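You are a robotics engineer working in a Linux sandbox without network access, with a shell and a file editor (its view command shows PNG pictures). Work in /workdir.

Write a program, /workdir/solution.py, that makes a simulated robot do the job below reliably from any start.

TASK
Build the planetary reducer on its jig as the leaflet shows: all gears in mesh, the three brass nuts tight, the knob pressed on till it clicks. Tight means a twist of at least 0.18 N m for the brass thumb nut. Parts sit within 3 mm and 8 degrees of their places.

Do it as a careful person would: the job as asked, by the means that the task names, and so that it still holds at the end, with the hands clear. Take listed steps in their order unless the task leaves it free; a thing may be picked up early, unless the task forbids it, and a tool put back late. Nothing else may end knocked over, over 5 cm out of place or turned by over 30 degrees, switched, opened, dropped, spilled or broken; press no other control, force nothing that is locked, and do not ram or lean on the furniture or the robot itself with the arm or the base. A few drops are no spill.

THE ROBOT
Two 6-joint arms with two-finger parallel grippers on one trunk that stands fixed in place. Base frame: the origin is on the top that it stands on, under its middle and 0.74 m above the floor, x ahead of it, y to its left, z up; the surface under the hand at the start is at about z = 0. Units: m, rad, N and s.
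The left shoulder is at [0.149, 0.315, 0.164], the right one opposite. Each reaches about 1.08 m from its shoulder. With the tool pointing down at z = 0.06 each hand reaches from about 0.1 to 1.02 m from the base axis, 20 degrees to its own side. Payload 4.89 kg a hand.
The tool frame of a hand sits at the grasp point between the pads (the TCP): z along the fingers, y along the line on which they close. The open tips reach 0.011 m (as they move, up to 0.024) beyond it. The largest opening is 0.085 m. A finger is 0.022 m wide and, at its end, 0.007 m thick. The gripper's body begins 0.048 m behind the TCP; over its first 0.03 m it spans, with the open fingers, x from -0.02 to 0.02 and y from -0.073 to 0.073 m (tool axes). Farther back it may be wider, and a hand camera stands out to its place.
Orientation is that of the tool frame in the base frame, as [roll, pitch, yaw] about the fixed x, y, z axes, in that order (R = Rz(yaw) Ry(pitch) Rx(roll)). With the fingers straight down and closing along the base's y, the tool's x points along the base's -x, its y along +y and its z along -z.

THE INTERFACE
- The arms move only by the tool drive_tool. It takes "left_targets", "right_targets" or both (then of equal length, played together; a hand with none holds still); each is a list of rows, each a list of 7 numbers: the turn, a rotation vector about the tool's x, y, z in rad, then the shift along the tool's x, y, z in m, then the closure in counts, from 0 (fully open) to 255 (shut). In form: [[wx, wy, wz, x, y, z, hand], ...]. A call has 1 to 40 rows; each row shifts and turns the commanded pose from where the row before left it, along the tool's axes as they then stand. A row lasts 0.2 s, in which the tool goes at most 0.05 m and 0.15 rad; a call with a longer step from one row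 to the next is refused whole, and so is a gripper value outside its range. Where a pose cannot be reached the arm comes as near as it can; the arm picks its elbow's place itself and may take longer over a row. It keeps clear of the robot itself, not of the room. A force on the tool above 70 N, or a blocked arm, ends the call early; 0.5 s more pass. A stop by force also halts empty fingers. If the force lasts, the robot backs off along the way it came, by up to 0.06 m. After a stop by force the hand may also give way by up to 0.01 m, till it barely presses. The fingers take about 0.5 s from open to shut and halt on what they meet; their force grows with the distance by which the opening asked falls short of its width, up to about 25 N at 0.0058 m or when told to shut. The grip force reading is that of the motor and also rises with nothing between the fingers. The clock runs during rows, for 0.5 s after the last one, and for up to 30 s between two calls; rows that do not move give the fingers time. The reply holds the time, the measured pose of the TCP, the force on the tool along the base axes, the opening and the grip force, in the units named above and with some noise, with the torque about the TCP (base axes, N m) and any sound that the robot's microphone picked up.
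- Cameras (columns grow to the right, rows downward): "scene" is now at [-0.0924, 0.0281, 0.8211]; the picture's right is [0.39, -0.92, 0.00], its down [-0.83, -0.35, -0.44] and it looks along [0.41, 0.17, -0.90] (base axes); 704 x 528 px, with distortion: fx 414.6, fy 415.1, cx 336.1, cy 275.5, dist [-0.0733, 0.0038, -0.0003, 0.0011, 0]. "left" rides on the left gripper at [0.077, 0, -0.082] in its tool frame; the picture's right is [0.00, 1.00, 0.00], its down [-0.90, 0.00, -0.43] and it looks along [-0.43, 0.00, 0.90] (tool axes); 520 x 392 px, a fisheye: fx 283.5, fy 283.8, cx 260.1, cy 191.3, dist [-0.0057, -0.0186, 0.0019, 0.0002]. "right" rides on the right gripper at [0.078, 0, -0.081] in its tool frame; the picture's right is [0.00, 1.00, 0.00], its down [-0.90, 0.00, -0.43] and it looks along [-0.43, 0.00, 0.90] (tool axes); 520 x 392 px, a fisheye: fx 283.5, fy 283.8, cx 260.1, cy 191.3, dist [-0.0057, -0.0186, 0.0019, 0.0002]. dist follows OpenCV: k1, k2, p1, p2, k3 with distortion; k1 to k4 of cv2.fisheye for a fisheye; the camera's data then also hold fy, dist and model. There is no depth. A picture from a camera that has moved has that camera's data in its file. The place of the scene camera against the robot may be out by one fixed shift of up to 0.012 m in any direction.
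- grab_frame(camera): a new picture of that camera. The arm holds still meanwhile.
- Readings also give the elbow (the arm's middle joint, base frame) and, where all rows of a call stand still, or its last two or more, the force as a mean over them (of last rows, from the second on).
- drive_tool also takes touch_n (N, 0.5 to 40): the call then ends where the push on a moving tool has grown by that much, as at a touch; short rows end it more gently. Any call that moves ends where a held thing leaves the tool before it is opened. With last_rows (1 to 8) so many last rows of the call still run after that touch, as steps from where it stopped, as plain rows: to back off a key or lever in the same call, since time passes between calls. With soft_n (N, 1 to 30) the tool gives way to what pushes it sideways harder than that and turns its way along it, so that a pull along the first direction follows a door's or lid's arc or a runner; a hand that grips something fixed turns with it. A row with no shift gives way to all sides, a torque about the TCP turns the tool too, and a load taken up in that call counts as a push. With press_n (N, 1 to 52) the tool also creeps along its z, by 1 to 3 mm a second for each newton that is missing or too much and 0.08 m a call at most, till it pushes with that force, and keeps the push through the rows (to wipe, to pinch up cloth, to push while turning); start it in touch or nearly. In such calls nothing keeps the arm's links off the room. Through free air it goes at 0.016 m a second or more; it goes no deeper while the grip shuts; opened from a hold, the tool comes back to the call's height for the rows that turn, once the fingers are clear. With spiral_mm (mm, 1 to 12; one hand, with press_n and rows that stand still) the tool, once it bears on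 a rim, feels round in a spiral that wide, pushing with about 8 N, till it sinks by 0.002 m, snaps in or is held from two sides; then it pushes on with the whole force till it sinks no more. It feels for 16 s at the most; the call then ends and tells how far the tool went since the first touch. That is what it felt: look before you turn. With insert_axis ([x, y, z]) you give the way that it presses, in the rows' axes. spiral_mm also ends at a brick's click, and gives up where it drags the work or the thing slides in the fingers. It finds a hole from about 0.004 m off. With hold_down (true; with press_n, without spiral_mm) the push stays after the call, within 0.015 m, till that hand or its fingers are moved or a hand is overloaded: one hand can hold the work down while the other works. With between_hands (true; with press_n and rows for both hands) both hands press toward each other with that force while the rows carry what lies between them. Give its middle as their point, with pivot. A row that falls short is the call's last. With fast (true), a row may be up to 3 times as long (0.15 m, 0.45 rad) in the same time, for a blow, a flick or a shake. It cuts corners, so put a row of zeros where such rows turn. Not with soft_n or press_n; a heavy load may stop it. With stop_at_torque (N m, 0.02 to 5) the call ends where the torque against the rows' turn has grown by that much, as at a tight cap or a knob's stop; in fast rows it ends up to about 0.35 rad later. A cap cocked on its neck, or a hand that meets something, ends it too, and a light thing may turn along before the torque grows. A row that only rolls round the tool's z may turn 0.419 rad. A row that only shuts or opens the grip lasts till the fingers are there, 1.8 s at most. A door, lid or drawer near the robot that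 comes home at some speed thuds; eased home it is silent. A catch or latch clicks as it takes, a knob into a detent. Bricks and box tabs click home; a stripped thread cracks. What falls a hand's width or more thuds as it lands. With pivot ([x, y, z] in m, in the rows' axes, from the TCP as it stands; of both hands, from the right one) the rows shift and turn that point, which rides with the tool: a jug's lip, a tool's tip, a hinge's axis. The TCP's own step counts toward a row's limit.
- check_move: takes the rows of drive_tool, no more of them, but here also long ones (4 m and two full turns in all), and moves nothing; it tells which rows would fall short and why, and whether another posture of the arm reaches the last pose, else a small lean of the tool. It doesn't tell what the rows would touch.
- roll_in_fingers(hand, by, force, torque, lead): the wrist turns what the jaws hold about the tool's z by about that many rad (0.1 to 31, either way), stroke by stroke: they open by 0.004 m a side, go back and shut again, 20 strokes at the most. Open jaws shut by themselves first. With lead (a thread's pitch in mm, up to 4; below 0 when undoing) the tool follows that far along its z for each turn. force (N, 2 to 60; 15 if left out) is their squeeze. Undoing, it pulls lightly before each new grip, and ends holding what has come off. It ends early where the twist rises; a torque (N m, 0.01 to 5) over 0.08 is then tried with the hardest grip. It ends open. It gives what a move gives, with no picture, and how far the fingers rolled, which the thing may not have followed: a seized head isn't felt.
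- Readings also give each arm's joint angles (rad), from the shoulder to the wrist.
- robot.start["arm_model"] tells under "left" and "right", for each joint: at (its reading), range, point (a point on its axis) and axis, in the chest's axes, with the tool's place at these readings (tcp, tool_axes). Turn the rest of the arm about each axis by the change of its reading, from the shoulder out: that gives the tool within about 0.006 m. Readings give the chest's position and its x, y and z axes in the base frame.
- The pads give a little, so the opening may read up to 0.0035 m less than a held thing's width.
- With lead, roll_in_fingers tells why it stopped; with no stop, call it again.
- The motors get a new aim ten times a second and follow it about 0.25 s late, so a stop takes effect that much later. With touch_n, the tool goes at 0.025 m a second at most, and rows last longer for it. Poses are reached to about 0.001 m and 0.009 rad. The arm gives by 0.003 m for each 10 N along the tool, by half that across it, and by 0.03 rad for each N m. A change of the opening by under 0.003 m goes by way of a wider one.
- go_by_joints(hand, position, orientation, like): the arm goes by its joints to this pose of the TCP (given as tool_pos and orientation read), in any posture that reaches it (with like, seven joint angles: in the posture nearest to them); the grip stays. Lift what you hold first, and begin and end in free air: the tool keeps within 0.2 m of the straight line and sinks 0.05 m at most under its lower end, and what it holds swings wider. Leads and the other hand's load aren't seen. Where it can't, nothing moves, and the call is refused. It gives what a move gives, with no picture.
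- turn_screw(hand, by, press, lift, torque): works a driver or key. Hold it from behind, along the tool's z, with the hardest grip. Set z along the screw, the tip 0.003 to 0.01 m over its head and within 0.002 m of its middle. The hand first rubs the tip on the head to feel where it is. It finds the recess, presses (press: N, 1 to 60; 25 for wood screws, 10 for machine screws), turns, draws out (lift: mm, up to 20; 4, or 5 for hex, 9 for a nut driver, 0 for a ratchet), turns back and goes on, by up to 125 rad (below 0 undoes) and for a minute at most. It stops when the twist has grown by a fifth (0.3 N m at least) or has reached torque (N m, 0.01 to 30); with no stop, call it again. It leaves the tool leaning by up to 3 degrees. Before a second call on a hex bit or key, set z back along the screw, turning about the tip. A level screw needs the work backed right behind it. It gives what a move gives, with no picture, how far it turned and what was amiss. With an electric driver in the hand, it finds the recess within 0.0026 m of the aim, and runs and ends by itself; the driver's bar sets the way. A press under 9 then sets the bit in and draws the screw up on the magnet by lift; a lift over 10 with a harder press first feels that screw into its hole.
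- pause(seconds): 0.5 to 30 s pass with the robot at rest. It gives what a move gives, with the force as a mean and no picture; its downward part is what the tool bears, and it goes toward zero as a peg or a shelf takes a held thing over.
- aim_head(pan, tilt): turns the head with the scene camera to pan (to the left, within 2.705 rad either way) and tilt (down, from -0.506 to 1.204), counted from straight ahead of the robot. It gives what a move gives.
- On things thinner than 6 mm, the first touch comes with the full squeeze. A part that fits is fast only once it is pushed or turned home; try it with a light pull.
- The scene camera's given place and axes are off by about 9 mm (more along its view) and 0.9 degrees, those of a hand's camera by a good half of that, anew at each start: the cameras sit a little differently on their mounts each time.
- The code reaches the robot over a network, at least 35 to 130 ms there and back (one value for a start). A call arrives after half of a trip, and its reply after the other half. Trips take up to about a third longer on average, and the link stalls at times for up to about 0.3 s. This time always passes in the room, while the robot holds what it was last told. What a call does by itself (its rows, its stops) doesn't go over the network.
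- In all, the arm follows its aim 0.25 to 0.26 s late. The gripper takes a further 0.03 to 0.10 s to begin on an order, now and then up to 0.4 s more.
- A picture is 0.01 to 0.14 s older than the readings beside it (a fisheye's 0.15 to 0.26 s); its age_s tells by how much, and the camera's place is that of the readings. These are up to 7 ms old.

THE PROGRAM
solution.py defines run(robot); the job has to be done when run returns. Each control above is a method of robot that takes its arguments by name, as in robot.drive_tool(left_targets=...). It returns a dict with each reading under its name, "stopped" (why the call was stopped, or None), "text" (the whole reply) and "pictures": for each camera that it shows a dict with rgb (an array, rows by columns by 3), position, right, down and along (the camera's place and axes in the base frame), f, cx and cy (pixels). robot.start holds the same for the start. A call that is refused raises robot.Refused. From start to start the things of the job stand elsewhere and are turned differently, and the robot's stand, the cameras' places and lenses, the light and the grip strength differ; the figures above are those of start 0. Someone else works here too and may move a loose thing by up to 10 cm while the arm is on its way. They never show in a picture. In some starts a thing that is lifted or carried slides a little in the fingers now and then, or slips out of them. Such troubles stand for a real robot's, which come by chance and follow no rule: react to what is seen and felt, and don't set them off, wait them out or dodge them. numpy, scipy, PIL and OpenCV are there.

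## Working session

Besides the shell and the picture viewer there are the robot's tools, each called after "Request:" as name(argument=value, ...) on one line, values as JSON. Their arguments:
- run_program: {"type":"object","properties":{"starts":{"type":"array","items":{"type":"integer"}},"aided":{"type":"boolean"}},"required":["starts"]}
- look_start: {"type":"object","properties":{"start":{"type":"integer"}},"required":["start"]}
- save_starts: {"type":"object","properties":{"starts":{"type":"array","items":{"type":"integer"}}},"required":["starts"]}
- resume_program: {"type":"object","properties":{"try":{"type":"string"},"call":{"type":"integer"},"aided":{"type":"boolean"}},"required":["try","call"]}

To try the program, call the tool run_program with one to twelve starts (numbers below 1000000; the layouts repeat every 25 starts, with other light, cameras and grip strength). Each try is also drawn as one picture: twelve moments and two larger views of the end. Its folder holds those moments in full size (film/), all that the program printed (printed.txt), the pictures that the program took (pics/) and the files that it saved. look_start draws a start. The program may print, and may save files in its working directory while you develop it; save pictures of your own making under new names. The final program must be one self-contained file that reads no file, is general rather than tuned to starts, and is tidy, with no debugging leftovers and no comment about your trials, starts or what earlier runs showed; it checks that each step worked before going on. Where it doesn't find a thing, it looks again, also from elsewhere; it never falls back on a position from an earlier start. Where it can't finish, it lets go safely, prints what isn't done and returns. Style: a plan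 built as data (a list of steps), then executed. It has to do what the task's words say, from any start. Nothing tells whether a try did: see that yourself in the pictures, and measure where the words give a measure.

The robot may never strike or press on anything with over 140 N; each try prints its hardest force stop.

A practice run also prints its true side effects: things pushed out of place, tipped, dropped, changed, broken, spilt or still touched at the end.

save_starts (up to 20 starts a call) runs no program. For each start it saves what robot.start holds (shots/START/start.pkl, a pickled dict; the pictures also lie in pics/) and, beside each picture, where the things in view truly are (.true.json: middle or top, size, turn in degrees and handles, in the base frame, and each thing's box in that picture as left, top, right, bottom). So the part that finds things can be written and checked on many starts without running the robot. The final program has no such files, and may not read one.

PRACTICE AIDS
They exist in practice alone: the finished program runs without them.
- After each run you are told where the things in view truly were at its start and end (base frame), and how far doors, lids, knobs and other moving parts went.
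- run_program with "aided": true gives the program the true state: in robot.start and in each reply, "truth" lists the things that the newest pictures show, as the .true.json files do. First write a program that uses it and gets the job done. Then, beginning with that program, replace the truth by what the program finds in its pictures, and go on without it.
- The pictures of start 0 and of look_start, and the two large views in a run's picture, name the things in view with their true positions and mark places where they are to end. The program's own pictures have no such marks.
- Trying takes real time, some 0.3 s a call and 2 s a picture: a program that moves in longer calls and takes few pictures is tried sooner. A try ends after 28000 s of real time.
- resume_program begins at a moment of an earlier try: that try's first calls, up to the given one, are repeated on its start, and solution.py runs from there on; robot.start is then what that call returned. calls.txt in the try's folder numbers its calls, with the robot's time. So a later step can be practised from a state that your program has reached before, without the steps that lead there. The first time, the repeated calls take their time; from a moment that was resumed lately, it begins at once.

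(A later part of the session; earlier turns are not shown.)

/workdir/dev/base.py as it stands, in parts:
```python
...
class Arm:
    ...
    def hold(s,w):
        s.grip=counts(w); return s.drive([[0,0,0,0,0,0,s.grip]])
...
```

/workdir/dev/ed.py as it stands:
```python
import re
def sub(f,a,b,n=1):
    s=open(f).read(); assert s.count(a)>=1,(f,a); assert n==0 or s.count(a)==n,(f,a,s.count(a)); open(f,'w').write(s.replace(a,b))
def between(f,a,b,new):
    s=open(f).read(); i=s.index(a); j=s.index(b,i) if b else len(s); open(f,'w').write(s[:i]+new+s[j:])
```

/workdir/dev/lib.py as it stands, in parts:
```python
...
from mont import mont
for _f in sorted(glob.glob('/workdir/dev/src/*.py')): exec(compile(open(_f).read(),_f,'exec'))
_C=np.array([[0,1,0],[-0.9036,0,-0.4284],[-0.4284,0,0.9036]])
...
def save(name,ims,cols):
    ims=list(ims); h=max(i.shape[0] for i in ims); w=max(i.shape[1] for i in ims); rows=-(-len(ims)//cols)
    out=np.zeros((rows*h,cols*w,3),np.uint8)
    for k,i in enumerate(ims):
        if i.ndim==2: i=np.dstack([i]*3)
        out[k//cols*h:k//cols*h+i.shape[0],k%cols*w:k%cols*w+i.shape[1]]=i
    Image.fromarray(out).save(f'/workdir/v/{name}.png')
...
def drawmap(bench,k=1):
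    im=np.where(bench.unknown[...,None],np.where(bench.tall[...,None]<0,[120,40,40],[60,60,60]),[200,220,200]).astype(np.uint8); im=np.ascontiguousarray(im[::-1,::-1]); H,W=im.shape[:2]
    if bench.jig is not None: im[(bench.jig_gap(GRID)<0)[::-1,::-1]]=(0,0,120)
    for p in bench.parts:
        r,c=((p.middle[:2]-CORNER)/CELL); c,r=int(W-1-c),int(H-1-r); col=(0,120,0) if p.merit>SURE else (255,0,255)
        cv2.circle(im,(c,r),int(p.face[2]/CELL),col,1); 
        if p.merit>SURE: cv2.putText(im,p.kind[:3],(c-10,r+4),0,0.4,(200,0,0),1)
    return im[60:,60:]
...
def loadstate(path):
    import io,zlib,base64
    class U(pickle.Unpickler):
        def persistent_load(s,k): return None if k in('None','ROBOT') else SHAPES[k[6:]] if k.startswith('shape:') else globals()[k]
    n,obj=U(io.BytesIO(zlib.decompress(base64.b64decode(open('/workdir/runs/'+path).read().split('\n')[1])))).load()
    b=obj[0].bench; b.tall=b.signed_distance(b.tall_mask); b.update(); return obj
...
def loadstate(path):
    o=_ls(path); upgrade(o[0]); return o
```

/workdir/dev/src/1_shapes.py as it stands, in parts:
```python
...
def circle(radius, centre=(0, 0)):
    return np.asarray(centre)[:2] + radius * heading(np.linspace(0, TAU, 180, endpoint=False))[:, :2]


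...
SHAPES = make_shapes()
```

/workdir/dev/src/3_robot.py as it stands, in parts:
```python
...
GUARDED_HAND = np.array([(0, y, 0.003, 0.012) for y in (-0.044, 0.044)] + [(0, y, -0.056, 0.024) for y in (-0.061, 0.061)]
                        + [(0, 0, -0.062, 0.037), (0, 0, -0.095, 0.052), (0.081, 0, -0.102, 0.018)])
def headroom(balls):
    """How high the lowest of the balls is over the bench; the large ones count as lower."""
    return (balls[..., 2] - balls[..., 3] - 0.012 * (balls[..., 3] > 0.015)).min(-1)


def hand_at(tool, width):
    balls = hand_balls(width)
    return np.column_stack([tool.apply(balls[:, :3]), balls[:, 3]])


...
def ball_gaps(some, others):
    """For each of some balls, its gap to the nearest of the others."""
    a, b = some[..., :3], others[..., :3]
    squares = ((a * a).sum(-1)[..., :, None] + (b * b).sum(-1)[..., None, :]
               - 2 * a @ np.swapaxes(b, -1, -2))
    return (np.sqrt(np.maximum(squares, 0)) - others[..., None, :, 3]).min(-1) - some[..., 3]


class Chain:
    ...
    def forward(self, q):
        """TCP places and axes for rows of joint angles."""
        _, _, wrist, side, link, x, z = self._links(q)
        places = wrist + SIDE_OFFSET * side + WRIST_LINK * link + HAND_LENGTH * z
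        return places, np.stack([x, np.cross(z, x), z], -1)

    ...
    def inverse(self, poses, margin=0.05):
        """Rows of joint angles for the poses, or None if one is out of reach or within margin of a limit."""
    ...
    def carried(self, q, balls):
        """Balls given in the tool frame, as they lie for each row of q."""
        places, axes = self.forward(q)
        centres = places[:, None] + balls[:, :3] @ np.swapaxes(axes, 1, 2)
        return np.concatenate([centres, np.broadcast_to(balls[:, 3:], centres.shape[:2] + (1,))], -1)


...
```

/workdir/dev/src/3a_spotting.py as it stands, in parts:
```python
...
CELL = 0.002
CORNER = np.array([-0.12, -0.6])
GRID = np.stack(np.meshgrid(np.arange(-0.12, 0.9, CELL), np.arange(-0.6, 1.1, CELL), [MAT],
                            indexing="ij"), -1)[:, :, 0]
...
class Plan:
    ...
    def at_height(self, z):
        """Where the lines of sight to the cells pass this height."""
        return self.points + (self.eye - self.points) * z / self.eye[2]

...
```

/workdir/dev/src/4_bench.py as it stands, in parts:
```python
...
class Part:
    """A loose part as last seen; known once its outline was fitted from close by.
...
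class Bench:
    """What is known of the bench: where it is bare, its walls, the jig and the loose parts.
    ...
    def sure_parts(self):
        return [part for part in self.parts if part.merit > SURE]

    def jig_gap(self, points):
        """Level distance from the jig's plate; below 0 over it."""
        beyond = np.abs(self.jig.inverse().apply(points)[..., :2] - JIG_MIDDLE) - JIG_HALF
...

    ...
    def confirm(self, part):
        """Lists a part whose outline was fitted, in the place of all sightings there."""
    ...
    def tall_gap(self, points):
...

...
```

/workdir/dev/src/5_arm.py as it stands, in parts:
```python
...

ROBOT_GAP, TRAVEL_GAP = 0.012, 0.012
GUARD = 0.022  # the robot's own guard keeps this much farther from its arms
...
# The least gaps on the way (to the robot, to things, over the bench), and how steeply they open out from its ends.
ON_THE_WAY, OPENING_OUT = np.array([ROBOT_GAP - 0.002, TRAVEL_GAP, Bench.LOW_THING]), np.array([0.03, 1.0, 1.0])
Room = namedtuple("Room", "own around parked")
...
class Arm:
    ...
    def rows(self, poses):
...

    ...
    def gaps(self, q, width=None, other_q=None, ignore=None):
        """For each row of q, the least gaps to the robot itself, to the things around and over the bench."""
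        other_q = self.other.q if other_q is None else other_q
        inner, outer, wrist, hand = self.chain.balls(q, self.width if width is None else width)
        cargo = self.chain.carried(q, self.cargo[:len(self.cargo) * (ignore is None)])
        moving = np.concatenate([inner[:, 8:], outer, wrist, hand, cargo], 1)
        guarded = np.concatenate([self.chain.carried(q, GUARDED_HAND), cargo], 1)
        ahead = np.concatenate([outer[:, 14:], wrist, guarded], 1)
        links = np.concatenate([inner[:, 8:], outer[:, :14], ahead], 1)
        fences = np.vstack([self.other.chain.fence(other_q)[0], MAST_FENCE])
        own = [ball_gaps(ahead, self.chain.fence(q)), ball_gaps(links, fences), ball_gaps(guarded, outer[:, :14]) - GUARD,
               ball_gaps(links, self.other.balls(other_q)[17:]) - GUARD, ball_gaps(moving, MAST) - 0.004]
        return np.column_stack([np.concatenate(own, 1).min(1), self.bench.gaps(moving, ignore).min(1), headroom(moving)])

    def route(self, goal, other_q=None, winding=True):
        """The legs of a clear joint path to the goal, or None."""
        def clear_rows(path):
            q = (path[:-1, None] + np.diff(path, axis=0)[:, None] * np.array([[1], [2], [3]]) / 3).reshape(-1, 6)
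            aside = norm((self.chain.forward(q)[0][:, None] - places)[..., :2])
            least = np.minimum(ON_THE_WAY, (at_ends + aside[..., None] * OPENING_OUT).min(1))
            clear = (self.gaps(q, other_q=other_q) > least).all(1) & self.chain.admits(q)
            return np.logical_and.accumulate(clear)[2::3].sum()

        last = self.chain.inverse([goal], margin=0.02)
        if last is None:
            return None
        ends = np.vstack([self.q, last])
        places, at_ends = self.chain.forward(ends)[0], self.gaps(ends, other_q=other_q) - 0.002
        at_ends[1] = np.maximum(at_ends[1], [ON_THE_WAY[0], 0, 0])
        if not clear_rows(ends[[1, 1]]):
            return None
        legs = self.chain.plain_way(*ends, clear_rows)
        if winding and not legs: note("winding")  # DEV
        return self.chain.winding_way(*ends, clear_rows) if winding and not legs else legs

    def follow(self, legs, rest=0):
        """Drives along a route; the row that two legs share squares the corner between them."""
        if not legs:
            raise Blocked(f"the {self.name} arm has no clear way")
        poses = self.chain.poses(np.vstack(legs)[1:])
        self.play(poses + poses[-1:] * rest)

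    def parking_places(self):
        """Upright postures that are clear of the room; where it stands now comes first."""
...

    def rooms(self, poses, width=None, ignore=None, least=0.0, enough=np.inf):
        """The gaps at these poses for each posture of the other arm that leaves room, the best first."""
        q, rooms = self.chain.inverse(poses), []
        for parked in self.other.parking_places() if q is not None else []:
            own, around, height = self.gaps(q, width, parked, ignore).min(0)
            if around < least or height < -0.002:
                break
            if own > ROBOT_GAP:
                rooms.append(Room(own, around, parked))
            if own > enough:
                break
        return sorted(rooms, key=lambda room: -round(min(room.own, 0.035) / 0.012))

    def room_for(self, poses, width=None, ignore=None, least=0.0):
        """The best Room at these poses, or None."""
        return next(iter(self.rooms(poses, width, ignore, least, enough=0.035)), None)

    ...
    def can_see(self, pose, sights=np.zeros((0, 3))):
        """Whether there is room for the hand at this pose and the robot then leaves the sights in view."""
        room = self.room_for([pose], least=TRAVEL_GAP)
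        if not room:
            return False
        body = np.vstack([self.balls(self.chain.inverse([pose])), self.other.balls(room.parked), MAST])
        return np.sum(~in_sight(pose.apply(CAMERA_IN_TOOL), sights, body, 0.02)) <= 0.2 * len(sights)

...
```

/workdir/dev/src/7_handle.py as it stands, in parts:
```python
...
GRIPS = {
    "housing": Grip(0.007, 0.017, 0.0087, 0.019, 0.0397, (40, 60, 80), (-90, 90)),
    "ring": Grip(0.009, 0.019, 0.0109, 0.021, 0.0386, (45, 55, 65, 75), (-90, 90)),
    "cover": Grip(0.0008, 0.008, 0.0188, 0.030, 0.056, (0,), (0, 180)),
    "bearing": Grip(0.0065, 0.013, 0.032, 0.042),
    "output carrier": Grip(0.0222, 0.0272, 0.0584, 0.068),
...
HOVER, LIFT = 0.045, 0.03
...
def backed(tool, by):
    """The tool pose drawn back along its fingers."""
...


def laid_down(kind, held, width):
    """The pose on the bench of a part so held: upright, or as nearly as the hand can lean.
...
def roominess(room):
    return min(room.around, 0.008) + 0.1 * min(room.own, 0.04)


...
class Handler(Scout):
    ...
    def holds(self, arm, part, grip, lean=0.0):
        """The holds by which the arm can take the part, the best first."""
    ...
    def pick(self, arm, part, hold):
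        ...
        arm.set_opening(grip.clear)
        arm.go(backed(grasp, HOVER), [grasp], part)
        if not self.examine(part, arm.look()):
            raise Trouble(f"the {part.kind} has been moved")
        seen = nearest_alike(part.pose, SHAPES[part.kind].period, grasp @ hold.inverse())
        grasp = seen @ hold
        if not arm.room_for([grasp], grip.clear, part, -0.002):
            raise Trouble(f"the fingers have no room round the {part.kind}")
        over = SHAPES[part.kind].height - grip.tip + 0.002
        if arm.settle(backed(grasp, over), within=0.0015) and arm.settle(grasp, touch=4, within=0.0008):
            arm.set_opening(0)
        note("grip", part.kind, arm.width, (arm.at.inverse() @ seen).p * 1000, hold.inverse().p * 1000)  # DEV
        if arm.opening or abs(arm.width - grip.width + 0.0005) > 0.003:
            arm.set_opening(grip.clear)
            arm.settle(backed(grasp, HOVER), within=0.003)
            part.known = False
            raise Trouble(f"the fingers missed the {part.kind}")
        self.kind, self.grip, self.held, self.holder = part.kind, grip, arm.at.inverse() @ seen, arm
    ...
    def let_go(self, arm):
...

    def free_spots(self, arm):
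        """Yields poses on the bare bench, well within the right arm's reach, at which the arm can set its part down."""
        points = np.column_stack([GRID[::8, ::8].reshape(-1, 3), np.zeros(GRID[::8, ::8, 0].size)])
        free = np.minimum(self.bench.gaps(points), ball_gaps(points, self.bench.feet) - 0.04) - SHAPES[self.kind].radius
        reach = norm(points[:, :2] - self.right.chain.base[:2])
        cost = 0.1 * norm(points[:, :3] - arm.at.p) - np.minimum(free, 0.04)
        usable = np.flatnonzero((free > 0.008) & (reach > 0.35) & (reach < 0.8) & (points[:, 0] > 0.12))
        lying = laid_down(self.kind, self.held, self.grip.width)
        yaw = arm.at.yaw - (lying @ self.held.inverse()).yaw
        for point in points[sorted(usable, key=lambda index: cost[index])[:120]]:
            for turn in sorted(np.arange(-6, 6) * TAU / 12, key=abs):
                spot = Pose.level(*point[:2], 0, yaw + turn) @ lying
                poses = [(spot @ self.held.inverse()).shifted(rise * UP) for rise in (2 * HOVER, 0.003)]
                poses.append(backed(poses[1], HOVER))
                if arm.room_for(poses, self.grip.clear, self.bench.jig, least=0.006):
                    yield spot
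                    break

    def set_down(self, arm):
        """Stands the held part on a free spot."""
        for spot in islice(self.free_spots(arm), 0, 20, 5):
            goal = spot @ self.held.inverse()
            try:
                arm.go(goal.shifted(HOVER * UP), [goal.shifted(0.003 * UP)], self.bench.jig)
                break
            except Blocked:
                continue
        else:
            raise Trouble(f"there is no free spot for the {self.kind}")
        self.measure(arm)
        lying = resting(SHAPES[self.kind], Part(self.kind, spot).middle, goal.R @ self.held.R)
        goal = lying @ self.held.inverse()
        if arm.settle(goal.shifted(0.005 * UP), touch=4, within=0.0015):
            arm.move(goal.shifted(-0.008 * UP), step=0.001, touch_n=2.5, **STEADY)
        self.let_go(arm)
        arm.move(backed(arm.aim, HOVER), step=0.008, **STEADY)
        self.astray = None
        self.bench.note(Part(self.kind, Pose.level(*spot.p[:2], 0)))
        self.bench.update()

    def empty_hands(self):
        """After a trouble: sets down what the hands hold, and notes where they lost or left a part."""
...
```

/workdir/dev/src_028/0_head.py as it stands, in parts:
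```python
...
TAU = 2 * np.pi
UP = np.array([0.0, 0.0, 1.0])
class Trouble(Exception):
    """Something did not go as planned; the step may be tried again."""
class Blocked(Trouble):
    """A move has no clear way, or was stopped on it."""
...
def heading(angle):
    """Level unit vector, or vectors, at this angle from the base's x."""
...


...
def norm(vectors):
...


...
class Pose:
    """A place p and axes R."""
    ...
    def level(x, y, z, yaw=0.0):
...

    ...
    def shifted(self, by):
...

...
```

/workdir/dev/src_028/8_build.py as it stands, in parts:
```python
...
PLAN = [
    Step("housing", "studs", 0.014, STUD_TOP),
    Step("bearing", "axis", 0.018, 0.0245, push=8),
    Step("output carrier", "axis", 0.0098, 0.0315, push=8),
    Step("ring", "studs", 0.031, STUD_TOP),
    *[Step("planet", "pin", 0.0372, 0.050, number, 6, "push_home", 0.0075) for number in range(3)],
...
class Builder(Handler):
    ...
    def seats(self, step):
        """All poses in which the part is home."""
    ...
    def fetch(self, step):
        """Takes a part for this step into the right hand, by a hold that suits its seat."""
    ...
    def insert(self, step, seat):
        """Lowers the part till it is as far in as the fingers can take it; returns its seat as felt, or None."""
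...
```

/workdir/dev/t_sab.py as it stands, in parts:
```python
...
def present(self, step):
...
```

```bash
cd /workdir; cat > /tmp/p10.py <<'EOF'
import sys; sys.path.insert(0,'/workdir/dev')
from ed import *
S='/workdir/dev/src/'
between(S+'5_arm.py','ROBOT_GAP, TRAVEL_GAP','NOTCH =','''ROBOT_GAP, TRAVEL_GAP = 0.003, 0.014  # the least gaps to the robot at a grasp, and to anything on the way
GUARD = 0.024  # the robot's own guard keeps this much room round a link
''')
sub(S+'5_arm.py','ON_THE_WAY, OPENING_OUT = np.array([ROBOT_GAP - 0.002, TRAVEL_GAP, Bench.LOW_THING]), np.array([0.03, 1.0, 1.0])','ON_THE_WAY, OPENING_OUT = np.array([TRAVEL_GAP, TRAVEL_GAP, Bench.LOW_THING]), np.array([0.04, 1.0, 1.0])')
sub(S+'5_arm.py','''        places, at_ends = self.chain.forward(ends)[0], self.gaps(ends, other_q=other_q) - 0.002
        at_ends[1] = np.maximum(at_ends[1], [ON_THE_WAY[0], 0, 0])
''','''        places, at_ends = self.chain.forward(ends)[0], self.gaps(ends, other_q=other_q) - 0.003
        at_ends[1] = np.maximum(at_ends[1], 0)
''')
sub(S+'5_arm.py','''        poses = self.chain.poses(np.vstack(legs)[1:])
        self.play(poses + poses[-1:] * rest)
''','''        q = np.vstack(legs)[1:]
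        poses = self.chain.poses(q)
        if self.gaps(q)[:, 0].min() < 0.012:
            self.ask_guard(poses[::-1 - len(poses) // 40][::-1])
        self.play(poses + poses[-1:] * rest)

    def ask_guard(self, poses):
        """Makes sure that the robot's own guard lets the arm through these poses."""
        try:
            verdict = self.robot.check_move(**{f"{self.name}_targets": self.rows(poses)})["text"]
        except self.robot.Refused:
            return
        if "would meet" in verdict:
            raise Blocked(f"the {self.name} arm would come too near to the robot")
''')
sub(S+'5_arm.py','''        if not room:
            return False
        body''','''        if not room or room.own < TRAVEL_GAP:
            return False
        body''')
sub(S+'5_arm.py','''round(min(room.own, 0.035) / 0.012))''','''round(min(room.own, 0.03) / 0.006))''')
sub(S+'5_arm.py','''enough=0.035)''','''enough=0.03)''')
sub(S+'7_handle.py','''0.1 * min(room.own, 0.04)''','''0.25 * min(room.own, 0.016)''')
sub(S+'7_handle.py','''        over = SHAPES[part.kind].height - grip.tip + 0.002
''','''        arm.ask_guard([grasp, grasp.shifted(LIFT * UP)])
        over = SHAPES[part.kind].height - grip.tip + 0.002
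''')
between(S+'7_handle.py','    def free_spots','    def set_down','''    def free_spots(self, arm):
        """Yields poses on the bare bench at which the arm can set its part down and the right arm take it up."""
        points = np.column_stack([GRID[::8, ::8].reshape(-1, 3), np.zeros(GRID[::8, ::8, 0].size)])
        free = np.minimum(self.bench.gaps(points), ball_gaps(points, self.bench.feet) - 0.09) - SHAPES[self.kind].radius
        reach = norm(points[:, :2] - self.right.chain.base[:2])
        cost = 0.1 * norm(points[:, :3] - arm.at.p) - np.minimum(free, 0.04)
        usable = np.flatnonzero((free > 0.008) & (reach > 0.35) & (reach < 0.85) & (points[:, 0] > 0.12))
        lying = laid_down(self.kind, self.held, self.grip.width)
        yaw = arm.at.yaw - (lying @ self.held.inverse()).yaw
        for point in points[sorted(usable, key=lambda index: cost[index])[:150]]:
            for turn in sorted(np.arange(-6, 6) * TAU / 12, key=abs):
                spot = Pose.level(*point[:2], 0, yaw + turn) @ lying
                poses = [(spot @ self.held.inverse()).shifted(rise * UP) for rise in (2 * HOVER, 0.003)]
                room = arm.room_for(poses + [backed(poses[1], HOVER)], self.grip.clear, self.bench.jig, least=0.006)
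                if room and room.own > TRAVEL_GAP:
                    standing = Part(self.kind, Pose.level(*point[:2], 0, spot.yaw))
                    if sum(hold.merit > 0.006 for hold in self.holds(self.right, standing, GRIPS[self.kind])) > 1:
                        yield spot
                    break

''')
EOF
python3 /tmp/p10.py; cat > dev/kin.py <<'EOF'
"""kinematic dry runs of fetch + present on real bench maps"""
from lib import *
import lib, collections
LOG=[]
lib.note=lambda *a: LOG.append(a)
def mock(B):
    for arm in (B.left,B.right):
        def play(poses,arm=arm,**o):
            q=arm.chain.inverse(poses,margin=0)
            if q is None: raise Blocked('IK')
            if len(poses)>3: B.rowsum+=len(poses); B.minown=min(B.minown,arm.gaps(q)[:,0].min())
            arm.at=arm.aim=poses[-1]; arm.q=q[-1:]; arm.width=arm.opening or (B._grip.width-0.0005); return False
        arm.play=play; arm.look=lambda:1; arm.ask_guard=lambda p:1
        arm.settle=lambda goal,*a,arm=arm,**k: not arm.play([goal])
    def examine(part,view): part.known=True; return True
    B.examine=examine; B.measure=lambda a:True; B.rowsum=0; B.minown=1
    pick=B.pick
    def pk(arm,part,hold): B._grip=hold.grip; return pick(arm,part,hold)
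    B.pick=pk; B.bench.take_in=lambda v:1; B.sweep=lambda a:[]
    def so(*a): raise Trouble('search_out')
    B.search_out=so
def fill(B,k):
    B.bench.stack=[]
    for s in PLAN[:k]: B.bench.stack.append((s.kind,B.seats(s)[0]))
def do(B,step):
    tr=[]
    for attempt in range(6):
        try:
            if attempt: B.empty_hands()
            B.fetch(step); seat=B.present(step); a=B.right; a.play([seat@B.held.inverse()]); B.let_go(a); a.play([a.aim.at_height(0.15)]); B.bench.stack.append((step.kind,seat)); return True,tr
        except Trouble as e:
            tr.append(str(e))
            if len(tr)>1 and tr[-1]==tr[-2]: break
    return False,tr
STATES=[f'027_start{k}/state_0.b64' for k in range(13) if k!=1]+['023_start1/state_0.b64']
def relays(): return [(l[1][0],round(l[3])) for l in LOG if l[0]=='relay']
if __name__=='__main__':
  if sys.argv[1]=='real':
    for s in STATES[int(sys.argv[2])::2]:
        B=loadstate(s)[0]; mock(B); t=time.time(); LOG.clear(); bad=[]
        for i,step in enumerate(PLAN):
            ok,tr=do(B,step)
            if tr: bad.append((i,ok,tr[-1]))
            if not ok:
                if B.holder: B.let_go(B.holder)
                B.bench.stack.append((step.kind,B.seats(step)[0]))
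        print(s[4:-12],'rows',B.rowsum,'own %.3f'%B.minown,'wind',sum(l[0]=='winding' for l in LOG),relays(),bad,'%.0fs'%(time.time()-t),flush=True)
  else:
    rng=np.random.default_rng(int(sys.argv[2])); n=0; t0=time.time(); fails=0
    while n<int(sys.argv[3]):
        s=STATES[rng.integers(13)]; B=loadstate(s)[0]; k=rng.choice([0,1,2,3,4,4,4,7,12,13,14,14,17]); step=PLAN[k]; r=min(SHAPES[step.kind].radius,0.05)
        for _ in range(50):
            nm=rng.choice(list('LLLMMR')); c,rr={'L':(B.left.chain.base,0.076),'R':(B.right.chain.base,0.076),'M':(np.zeros(3),0.05)}[nm]
            cl=rng.uniform(*eval(sys.argv[4])); az=rng.uniform(-1.6,1.6); p=c+(rr+r+cl)*heading(az)
            if p[0]>0.06 and p[1]>-0.3 and B.bench.jig_gap(p)>r+0.03 and all(norm(q.pose.p-p)>r+SHAPES[q.kind].radius+0.025 or q.kind==step.kind for q in B.bench.sure_parts()): break
        else: continue
        B.bench.parts=[q for q in B.bench.sure_parts() if q.kind!=step.kind and step.kind not in q.may_be]; part=Part(step.kind,Pose.level(*p[:2],0,rng.uniform(0,TAU)),known=True); B.bench.confirm(part)
        mock(B); fill(B,k); LOG.clear(); t=time.time(); ok,tr=do(B,step); n+=1; fails+=not ok
        if tr or time.time()-t>25: print('OK ' if ok else 'BAD',s[9:-12],step.kind[:6],nm,'c%.0f az%.0f'%(cl*1000,np.degrees(az)),p[:2].round(3),relays(),tr[-1:],'%.0fs'%(time.time()-t),flush=True)
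    print(n,'fails',fails,'%.0fs'%(time.time()-t0))
EOF
(dev/py kin.py real 0 > /tmp/o1 2>&1 &); dev/py kin.py real 1 > /tmp/o2 2>&1; sleep 30; cat /tmp/o1 /tmp/o2 | cut -c1-330
```

```text
start0 rows 1251 own 0.008 wind 2 [('r', 14), ('l', 14), ('l', 0)] [(12, False, 'search_out')] 26s
start3 rows 1981 own 0.003 wind 4 [('l', 0), ('l', 0), ('l', 14), ('r', 14), ('l', 0)] [(12, False, 'search_out')] 47s
start5 rows 1923 own 0.002 wind 4 [('l', 0), ('l', 29), ('l', 14), ('l', 0), ('l', 0), ('r', 14)] [(12, False, 'search_out')] 55s
start7 rows 1073 own 0.000 wind 1 [('l', 0), ('l', 0)] [(12, False, 'search_out')] 15s
start9 rows 1194 own -0.000 wind 2 [('r', 0), ('l', 14), ('l', 0), ('r', 14)] [(12, False, 'search_out')] 23s
start11 rows 1572 own -0.011 wind 5 [('l', 29), ('l', 0)] [(12, False, 'search_out')] 36s
start1 rows 1199 own 0.014 wind 0 [('l', 0), ('l', 0), ('r', 14)] [(12, False, 'search_out')] 16s
start2 rows 1101 own 0.005 wind 3 [('r', 0), ('l', 0)] [(12, False, 'search_out')] 26s
start4 rows 1033 own 0.010 wind 1 [('l', 0), ('l', 0)] [(12, False, 'search_out')] 15s
start6 rows 1872 own -0.009 wind 10 [('l', 0), ('l', 0), ('l', 14), ('r', 14)] [(12, False, 'search_out')] 139s
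start8 rows 1878 own -0.008 wind 5 [('l', 0), ('l', 0), ('l', 0), ('r', 14), ('l', 46)] [(12, False, 'search_out')] 43s
start10 rows 1564 own 0.020 wind 3 [('l', 0), ('l', 0), ('l', 0)] [(2, False, 'neither hand can take the output carrier'), (12, False, 'search_out')] 30s
start12 rows 1095 own -0.003 wind 2 [('r', 14), ('l', 0), ('l', 0), ('r', 14)] [(12, False, 'search_out')] 21s
```

```bash
cd /workdir; python3 - <<'EOF'
import sys; sys.path.insert(0,'/workdir/dev')
from ed import *
f='/workdir/dev/kin.py'
sub(f,"def examine(part,view): part.known=True; return True","def examine(part,view): part.known=True; part.kind=B.bench.sought; return True")
sub(f,"B.minown=min(B.minown,arm.gaps(q)[:,0].min())","g=arm.gaps(q)[:,0]; B.minown=min(B.minown,g.min()); (g.min()<0 and VERB) and print('    neg',arm.name,B.bench.sought,[f.name for f in traceback.extract_stack()[-6:-1]],g.round(3)[[0,g.argmin(),-1]],g.argmin(),len(g),poses[g.argmin()].p.round(3))")
sub(f,"LOG=[]","LOG=[]; VERB=os.environ.get('V'); import traceback")
sub(f,"STATES[int(sys.argv[2])::2]","eval('STATES'+sys.argv[2])")
EOF
(V=1 dev/py kin.py real "[5:6]" > /tmp/o1 2>&1 &); V=1 dev/py kin.py real "[7:12:3]" > /tmp/o2 2>&1; sleep 60; cat /tmp/o1 /tmp/o2 | cut -c1-330
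```

```text
    neg left ring ['pk', 'pick', 'draw_out', 'rise', 'move'] [-0.009 -0.009 -0.009] 2 4 [0.106 0.603 0.055]
    neg left ring ['fetch', 'relay', 'set_down', 'go', 'follow'] [-0.007 -0.007  0.036] 0 49 [0.109 0.604 0.067]
start6 rows 1797 own -0.009 wind 9 [('l', 0), ('l', 0), ('l', 14), ('r', 14)] [] 97s
    neg left nut ['pk', 'pick', 'draw_out', 'rise', 'move'] [-0.008 -0.008 -0.008] 3 4 [0.144 0.521 0.055]
    neg left nut ['fetch', 'relay', 'set_down', 'go', 'follow'] [-0.005 -0.005  0.081] 0 25 [0.144 0.521 0.079]
start8 rows 1840 own -0.008 wind 5 [('l', 0), ('l', 0), ('l', 0), ('r', 14), ('l', 46)] [] 40s
    neg left ring ['pk', 'pick', 'draw_out', 'rise', 'move'] [-0.011 -0.011 -0.011] 2 4 [0.099 0.573 0.053]
start11 rows 1633 own -0.011 wind 4 [('l', 29), ('l', 0), ('l', 0)] [] 30s
```

```bash
cd /workdir; python3 - <<'EOF'
import sys; sys.path.insert(0,'/workdir/dev')
from ed import *
sub('/workdir/dev/src/5_arm.py',"self.chain.carried(q, GUARDED_HAND), cargo], 1)","self.chain.carried(q, GUARDED_HAND), cargo - [0, 0, 0, 0.018]], 1)")
EOF
(timeout 560 dev/py kin.py rand 1 45 "(0.016,0.035)" > /tmp/o1 2>&1 &); timeout 560 dev/py kin.py rand 2 45 "(0.016,0.035)" > /tmp/o2 2>&1; sleep 15; cat /tmp/o1 /tmp/o2 | cut -c1-200
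```

```text
OK  11 nut M c26 az-31 [ 0.076 -0.046] [] ['the right arm has no clear way to [0.345 0.281 0.139]'] 16s
OK  4 ring L c28 az51 [0.157 0.539] [('l', 29)] [] 30s
BAD 2 planet M c19 az-3 [ 0.082 -0.005] [] ['neither hand can take the planet'] 11s
BAD 10 knob L c23 az26 [0.162 0.47 ] [] ['neither hand can take the knob'] 5s
BAD 5 planet M c16 az-1 [ 0.08  -0.002] [] ['neither hand can take the planet'] 14s
BAD 8 knob M c17 az-10 [ 0.08  -0.014] [('r', 14)] ['there is no free spot for the knob'] 88s
BAD 6 planet L c24 az-77 [0.086 0.31 ] [] ['neither hand can take the planet'] 10s
BAD 2 nut L c18 az85 [0.069 0.527] [] ['search_out'] 1s
BAD 1 sun L c23 az87 [0.066 0.532] [] ['neither hand can take the sun'] 3s
45 fails 7 323s
BAD 2 housin L c22 az78 [0.09  0.565] [] ['neither hand can take the housing'] 2s
OK  6 cover M c25 az16 [0.12  0.035] [] ['the right arm has no clear way to [0.266 0.329 0.133]'] 34s
BAD 2 planet L c28 az83 [0.075 0.537] [] ['neither hand can take the planet'] 4s
BAD 7 housin M c28 az-52 [ 0.08 -0.1 ] [] ['there is no free spot for the housing'] 218s
BAD 11 knob L c17 az-35 [0.149 0.359] [] ['neither hand can take the knob'] 6s
BAD 0 sun M c21 az35 [0.069 0.049] [('l', 14)] ['there is no free spot for the sun'] 87s
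BAD 11 nut L c20 az-51 [0.128 0.336] [] ['neither hand can take the nut'] 5s
45 fails 6 529s
```

```bash
cd /workdir; sed -i 's/np.array(\[0.04, 1.0, 1.0\])/np.array([0.04, 0.4, 0.4])/' dev/src/5_arm.py; cat > dev/e16.py <<'EOF'
from kin import *
for s,kind,p in [(2,'planet',(0.082,-0.005)),(10,'knob',(0.162,0.47)),(6,'planet',(0.086,0.31)),(1,'sun',(0.066,0.532)),(2,'housing',(0.09,0.565)),(2,'planet',(0.075,0.537)),(11,'knob',(0.149,0.359)),(11,'nut',(0.128,0.336))]:
    B=loadstate(next(x for x in STATES if f'start{s}/' in x))[0]; B.bench.parts=[q for q in B.bench.sure_parts() if q.kind!=kind and kind not in q.may_be]
    part=Part(kind,Pose.level(*p,0,0.3),known=True); B.bench.confirm(part); grip=GRIPS[kind]; print(s,kind,p)
    for arm in (B.right,B.left):
        out=[]
        for lean in (0.25,0.5,0.8,1.1):
            res=[]
            for pose in grip.poses(lean)+grip.poses(-lean):
                g=part.pose@pose; q=arm.chain.inverse([backed(g,HOVER),g,g.shifted(LIFT*UP)])
                if q is not None and headroom(hand_at(g,grip.width))>0: res.append(max((arm.gaps(q,grip.clear,pk,part).min(0) for pk in arm.other.parking_places()),key=lambda x:x[0]))
            if res: res=np.array(res)*1000; out.append(f'{lean}:n{len(res)} {res[res[:,0].argmax()].round().astype(int)}')
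        print('    ',arm.name,*out)
EOF
dev/py e16.py
```

```text
2 planet (0.082, -0.005)
     right 0.25:n22 [-3 11  6] 0.5:n22 [2 9 3] 0.8:n10 [ 4 -3  2]
     left 0.25:n24 [-3 11  6] 0.5:n23 [2 9 3] 0.8:n10 [ 4 -3  2]
10 knob (0.162, 0.47)
     right 0.25:n23 [-14  -8   3] 0.5:n23 [ -9 -15   3] 0.8:n11 [ -4 -23   3]
     left 0.5:n14 [ -1 -15   3] 0.8:n11 [ 20 -22   3]
6 planet (0.086, 0.31)
     right 0.25:n24 [ 7 -8  6] 0.5:n24 [ 11 -15   3] 0.8:n9 [ 11 -16   2]
     left 0.5:n6 [ -3 -15   3] 0.8:n6 [ 17 -14   2]
1 sun (0.066, 0.532)
     right 0.25:n11 [-67  -3  13] 0.5:n17 [-60  -9  10] 0.8:n19 [-70  -9   8] 1.1:n7 [-75 -19   8]
     left 0.5:n16 [-7 15 10] 0.8:n18 [ 20 -46   4] 1.1:n12 [  21 -101    8]
2 housing (0.09, 0.565)
     right 0.5:n11 [-62 -15   3] 0.8:n5 [-86 -13   2] 1.1:n4 [-92 -35 -11]
     left 0.25:n4 [ -5 -13   5] 0.5:n18 [ 33 -63   3] 0.8:n10 [  52 -136    2] 1.1:n10 [  53 -186    2]
2 planet (0.075, 0.537)
     right 0.25:n6 [-64  -8   6] 0.5:n10 [-60  -9   3] 0.8:n5 [-65 -12   2]
     left 0.5:n7 [  3 -63   3] 0.8:n5 [  22 -141    2]
11 knob (0.149, 0.359)
     right 0.25:n46 [1 6 3] 0.5:n35 [10 -2  3] 0.8:n14 [ 15 -10   3]
     left 0.5:n12 [-7 -2  3] 0.8:n11 [ 15 -10   3]
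11 nut (0.128, 0.336)
     right 0.25:n46 [ 3 -6  6] 0.5:n39 [10 -9  4] 0.8:n15 [15 -9  3] 1.1:n13 [ 16 -19  -2]
     left 0.5:n12 [-7 -9  4] 0.8:n11 [15 -9  3] 1.1:n14 [ 16 -19   1]
```

```bash
cd /workdir; cat > dev/e17.py <<'EOF'
from kin import *
A=collections.defaultdict(list); ims=[]
for s in STATES:
    B=loadstate(s)[0]
    for p in B.bench.sure_parts():
        if B.bench.tall_gap(p.pose.p)>0.02: A[p.kind].append(p.pose.p[:2]-[0,B.bench.jig.p[1]])
for k in A: a=np.array(A[k]); print(k,len(a),'x',np.percentile(a[:,0],[0,10,90,100]).round(2),'y',np.percentile(a[:,1],[0,10,90,100]).round(2))
for s,kind,p in [(10,'knob',(0.162,0.47)),(6,'planet',(0.086,0.31)),(11,'knob',(0.149,0.359)),(11,'nut',(0.128,0.336)),(8,'nut',(0.131,0.507)),(9,'planet',(0.079,0.022))]:
    B=loadstate(next(x for x in STATES if f'start{s}/' in x))[0]; B.bench.parts=[q for q in B.bench.sure_parts() if q.kind!=kind and kind not in q.may_be]
    B.bench.confirm(Part(kind,Pose.level(*p,0,0.3),known=True)); im=drawmap(B.bench); im=np.ascontiguousarray(im); H,W=im.shape[:2]
    for c,r in ((B.left.chain.base,0.076),(np.zeros(3),0.05)):
        rr,cc=(c[:2]-CORNER)/CELL; cv2.circle(im,(int(W-1-cc),int(H-1-rr)),int(r/CELL),(255,255,0),1)
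    ims.append(cv2.resize(im[-230:,130:560],None,fx=1.2,fy=1.2))
save('a',ims,3)
EOF
dev/py e17.py
```

```text
ring 26 x [0.08 0.15 0.48 0.54] y [0.05 0.28 0.39 0.44]
cover 13 x [0.2  0.26 0.52 0.55] y [-0.41 -0.37 -0.29 -0.26]
middle carrier 13 x [0.03 0.16 0.43 0.44] y [-0.38 -0.31 -0.05 -0.02]
planet 78 x [0.08 0.13 0.43 0.47] y [-0.41 -0.35  0.02  0.15]
nut 52 x [0.07 0.13 0.44 0.55] y [-0.37 -0.27  0.11  0.26]
knob 13 x [0.07 0.15 0.39 0.41] y [-0.32 -0.26  0.07  0.09]
housing 13 x [0.38 0.39 0.43 0.43] y [0.07 0.08 0.2  0.22]
bearing 14 x [0.09 0.16 0.4  0.41] y [-0.18 -0.15  0.21  0.25]
output carrier 10 x [0.11 0.13 0.36 0.48] y [-0.04  0.    0.37  0.39]
```

View /workdir/v/a.png

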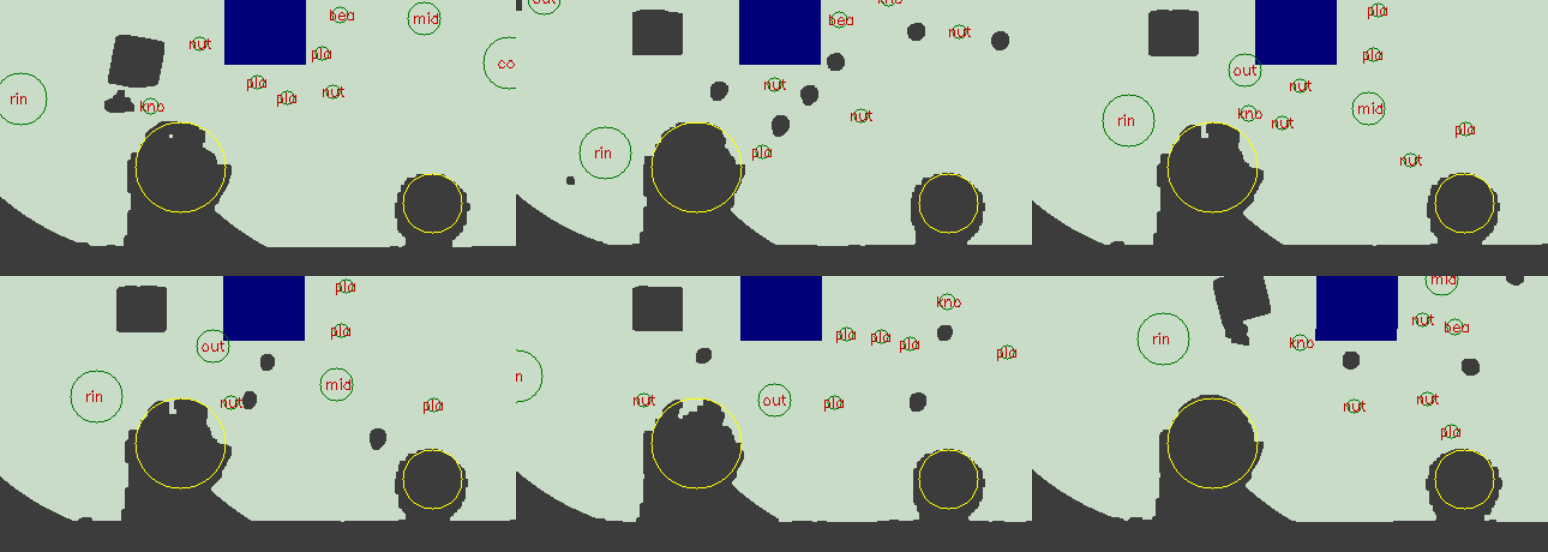

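```bash
cd /workdir; wc -l dev/src/*.py; ls runs | tail -20
```

```text
   118 dev/src/0_head.py
   163 dev/src/1_shapes.py
   300 dev/src/2_vision.py
   220 dev/src/3_robot.py
   140 dev/src/3a_spotting.py
   207 dev/src/4_bench.py
   256 dev/src/5_arm.py
   212 dev/src/6_scout.py
   314 dev/src/7_handle.py
   374 dev/src/8_build.py
  2304 total
027_start5
027_start6
027_start7
027_start8
027_start9
028_start10
028_start11
028_start12
028_start2
028_start6
028_start9
029_start27
029_start30
029_start31
029_start33
029_start34
029_start35
029_start36
029_start37
030_start33
```

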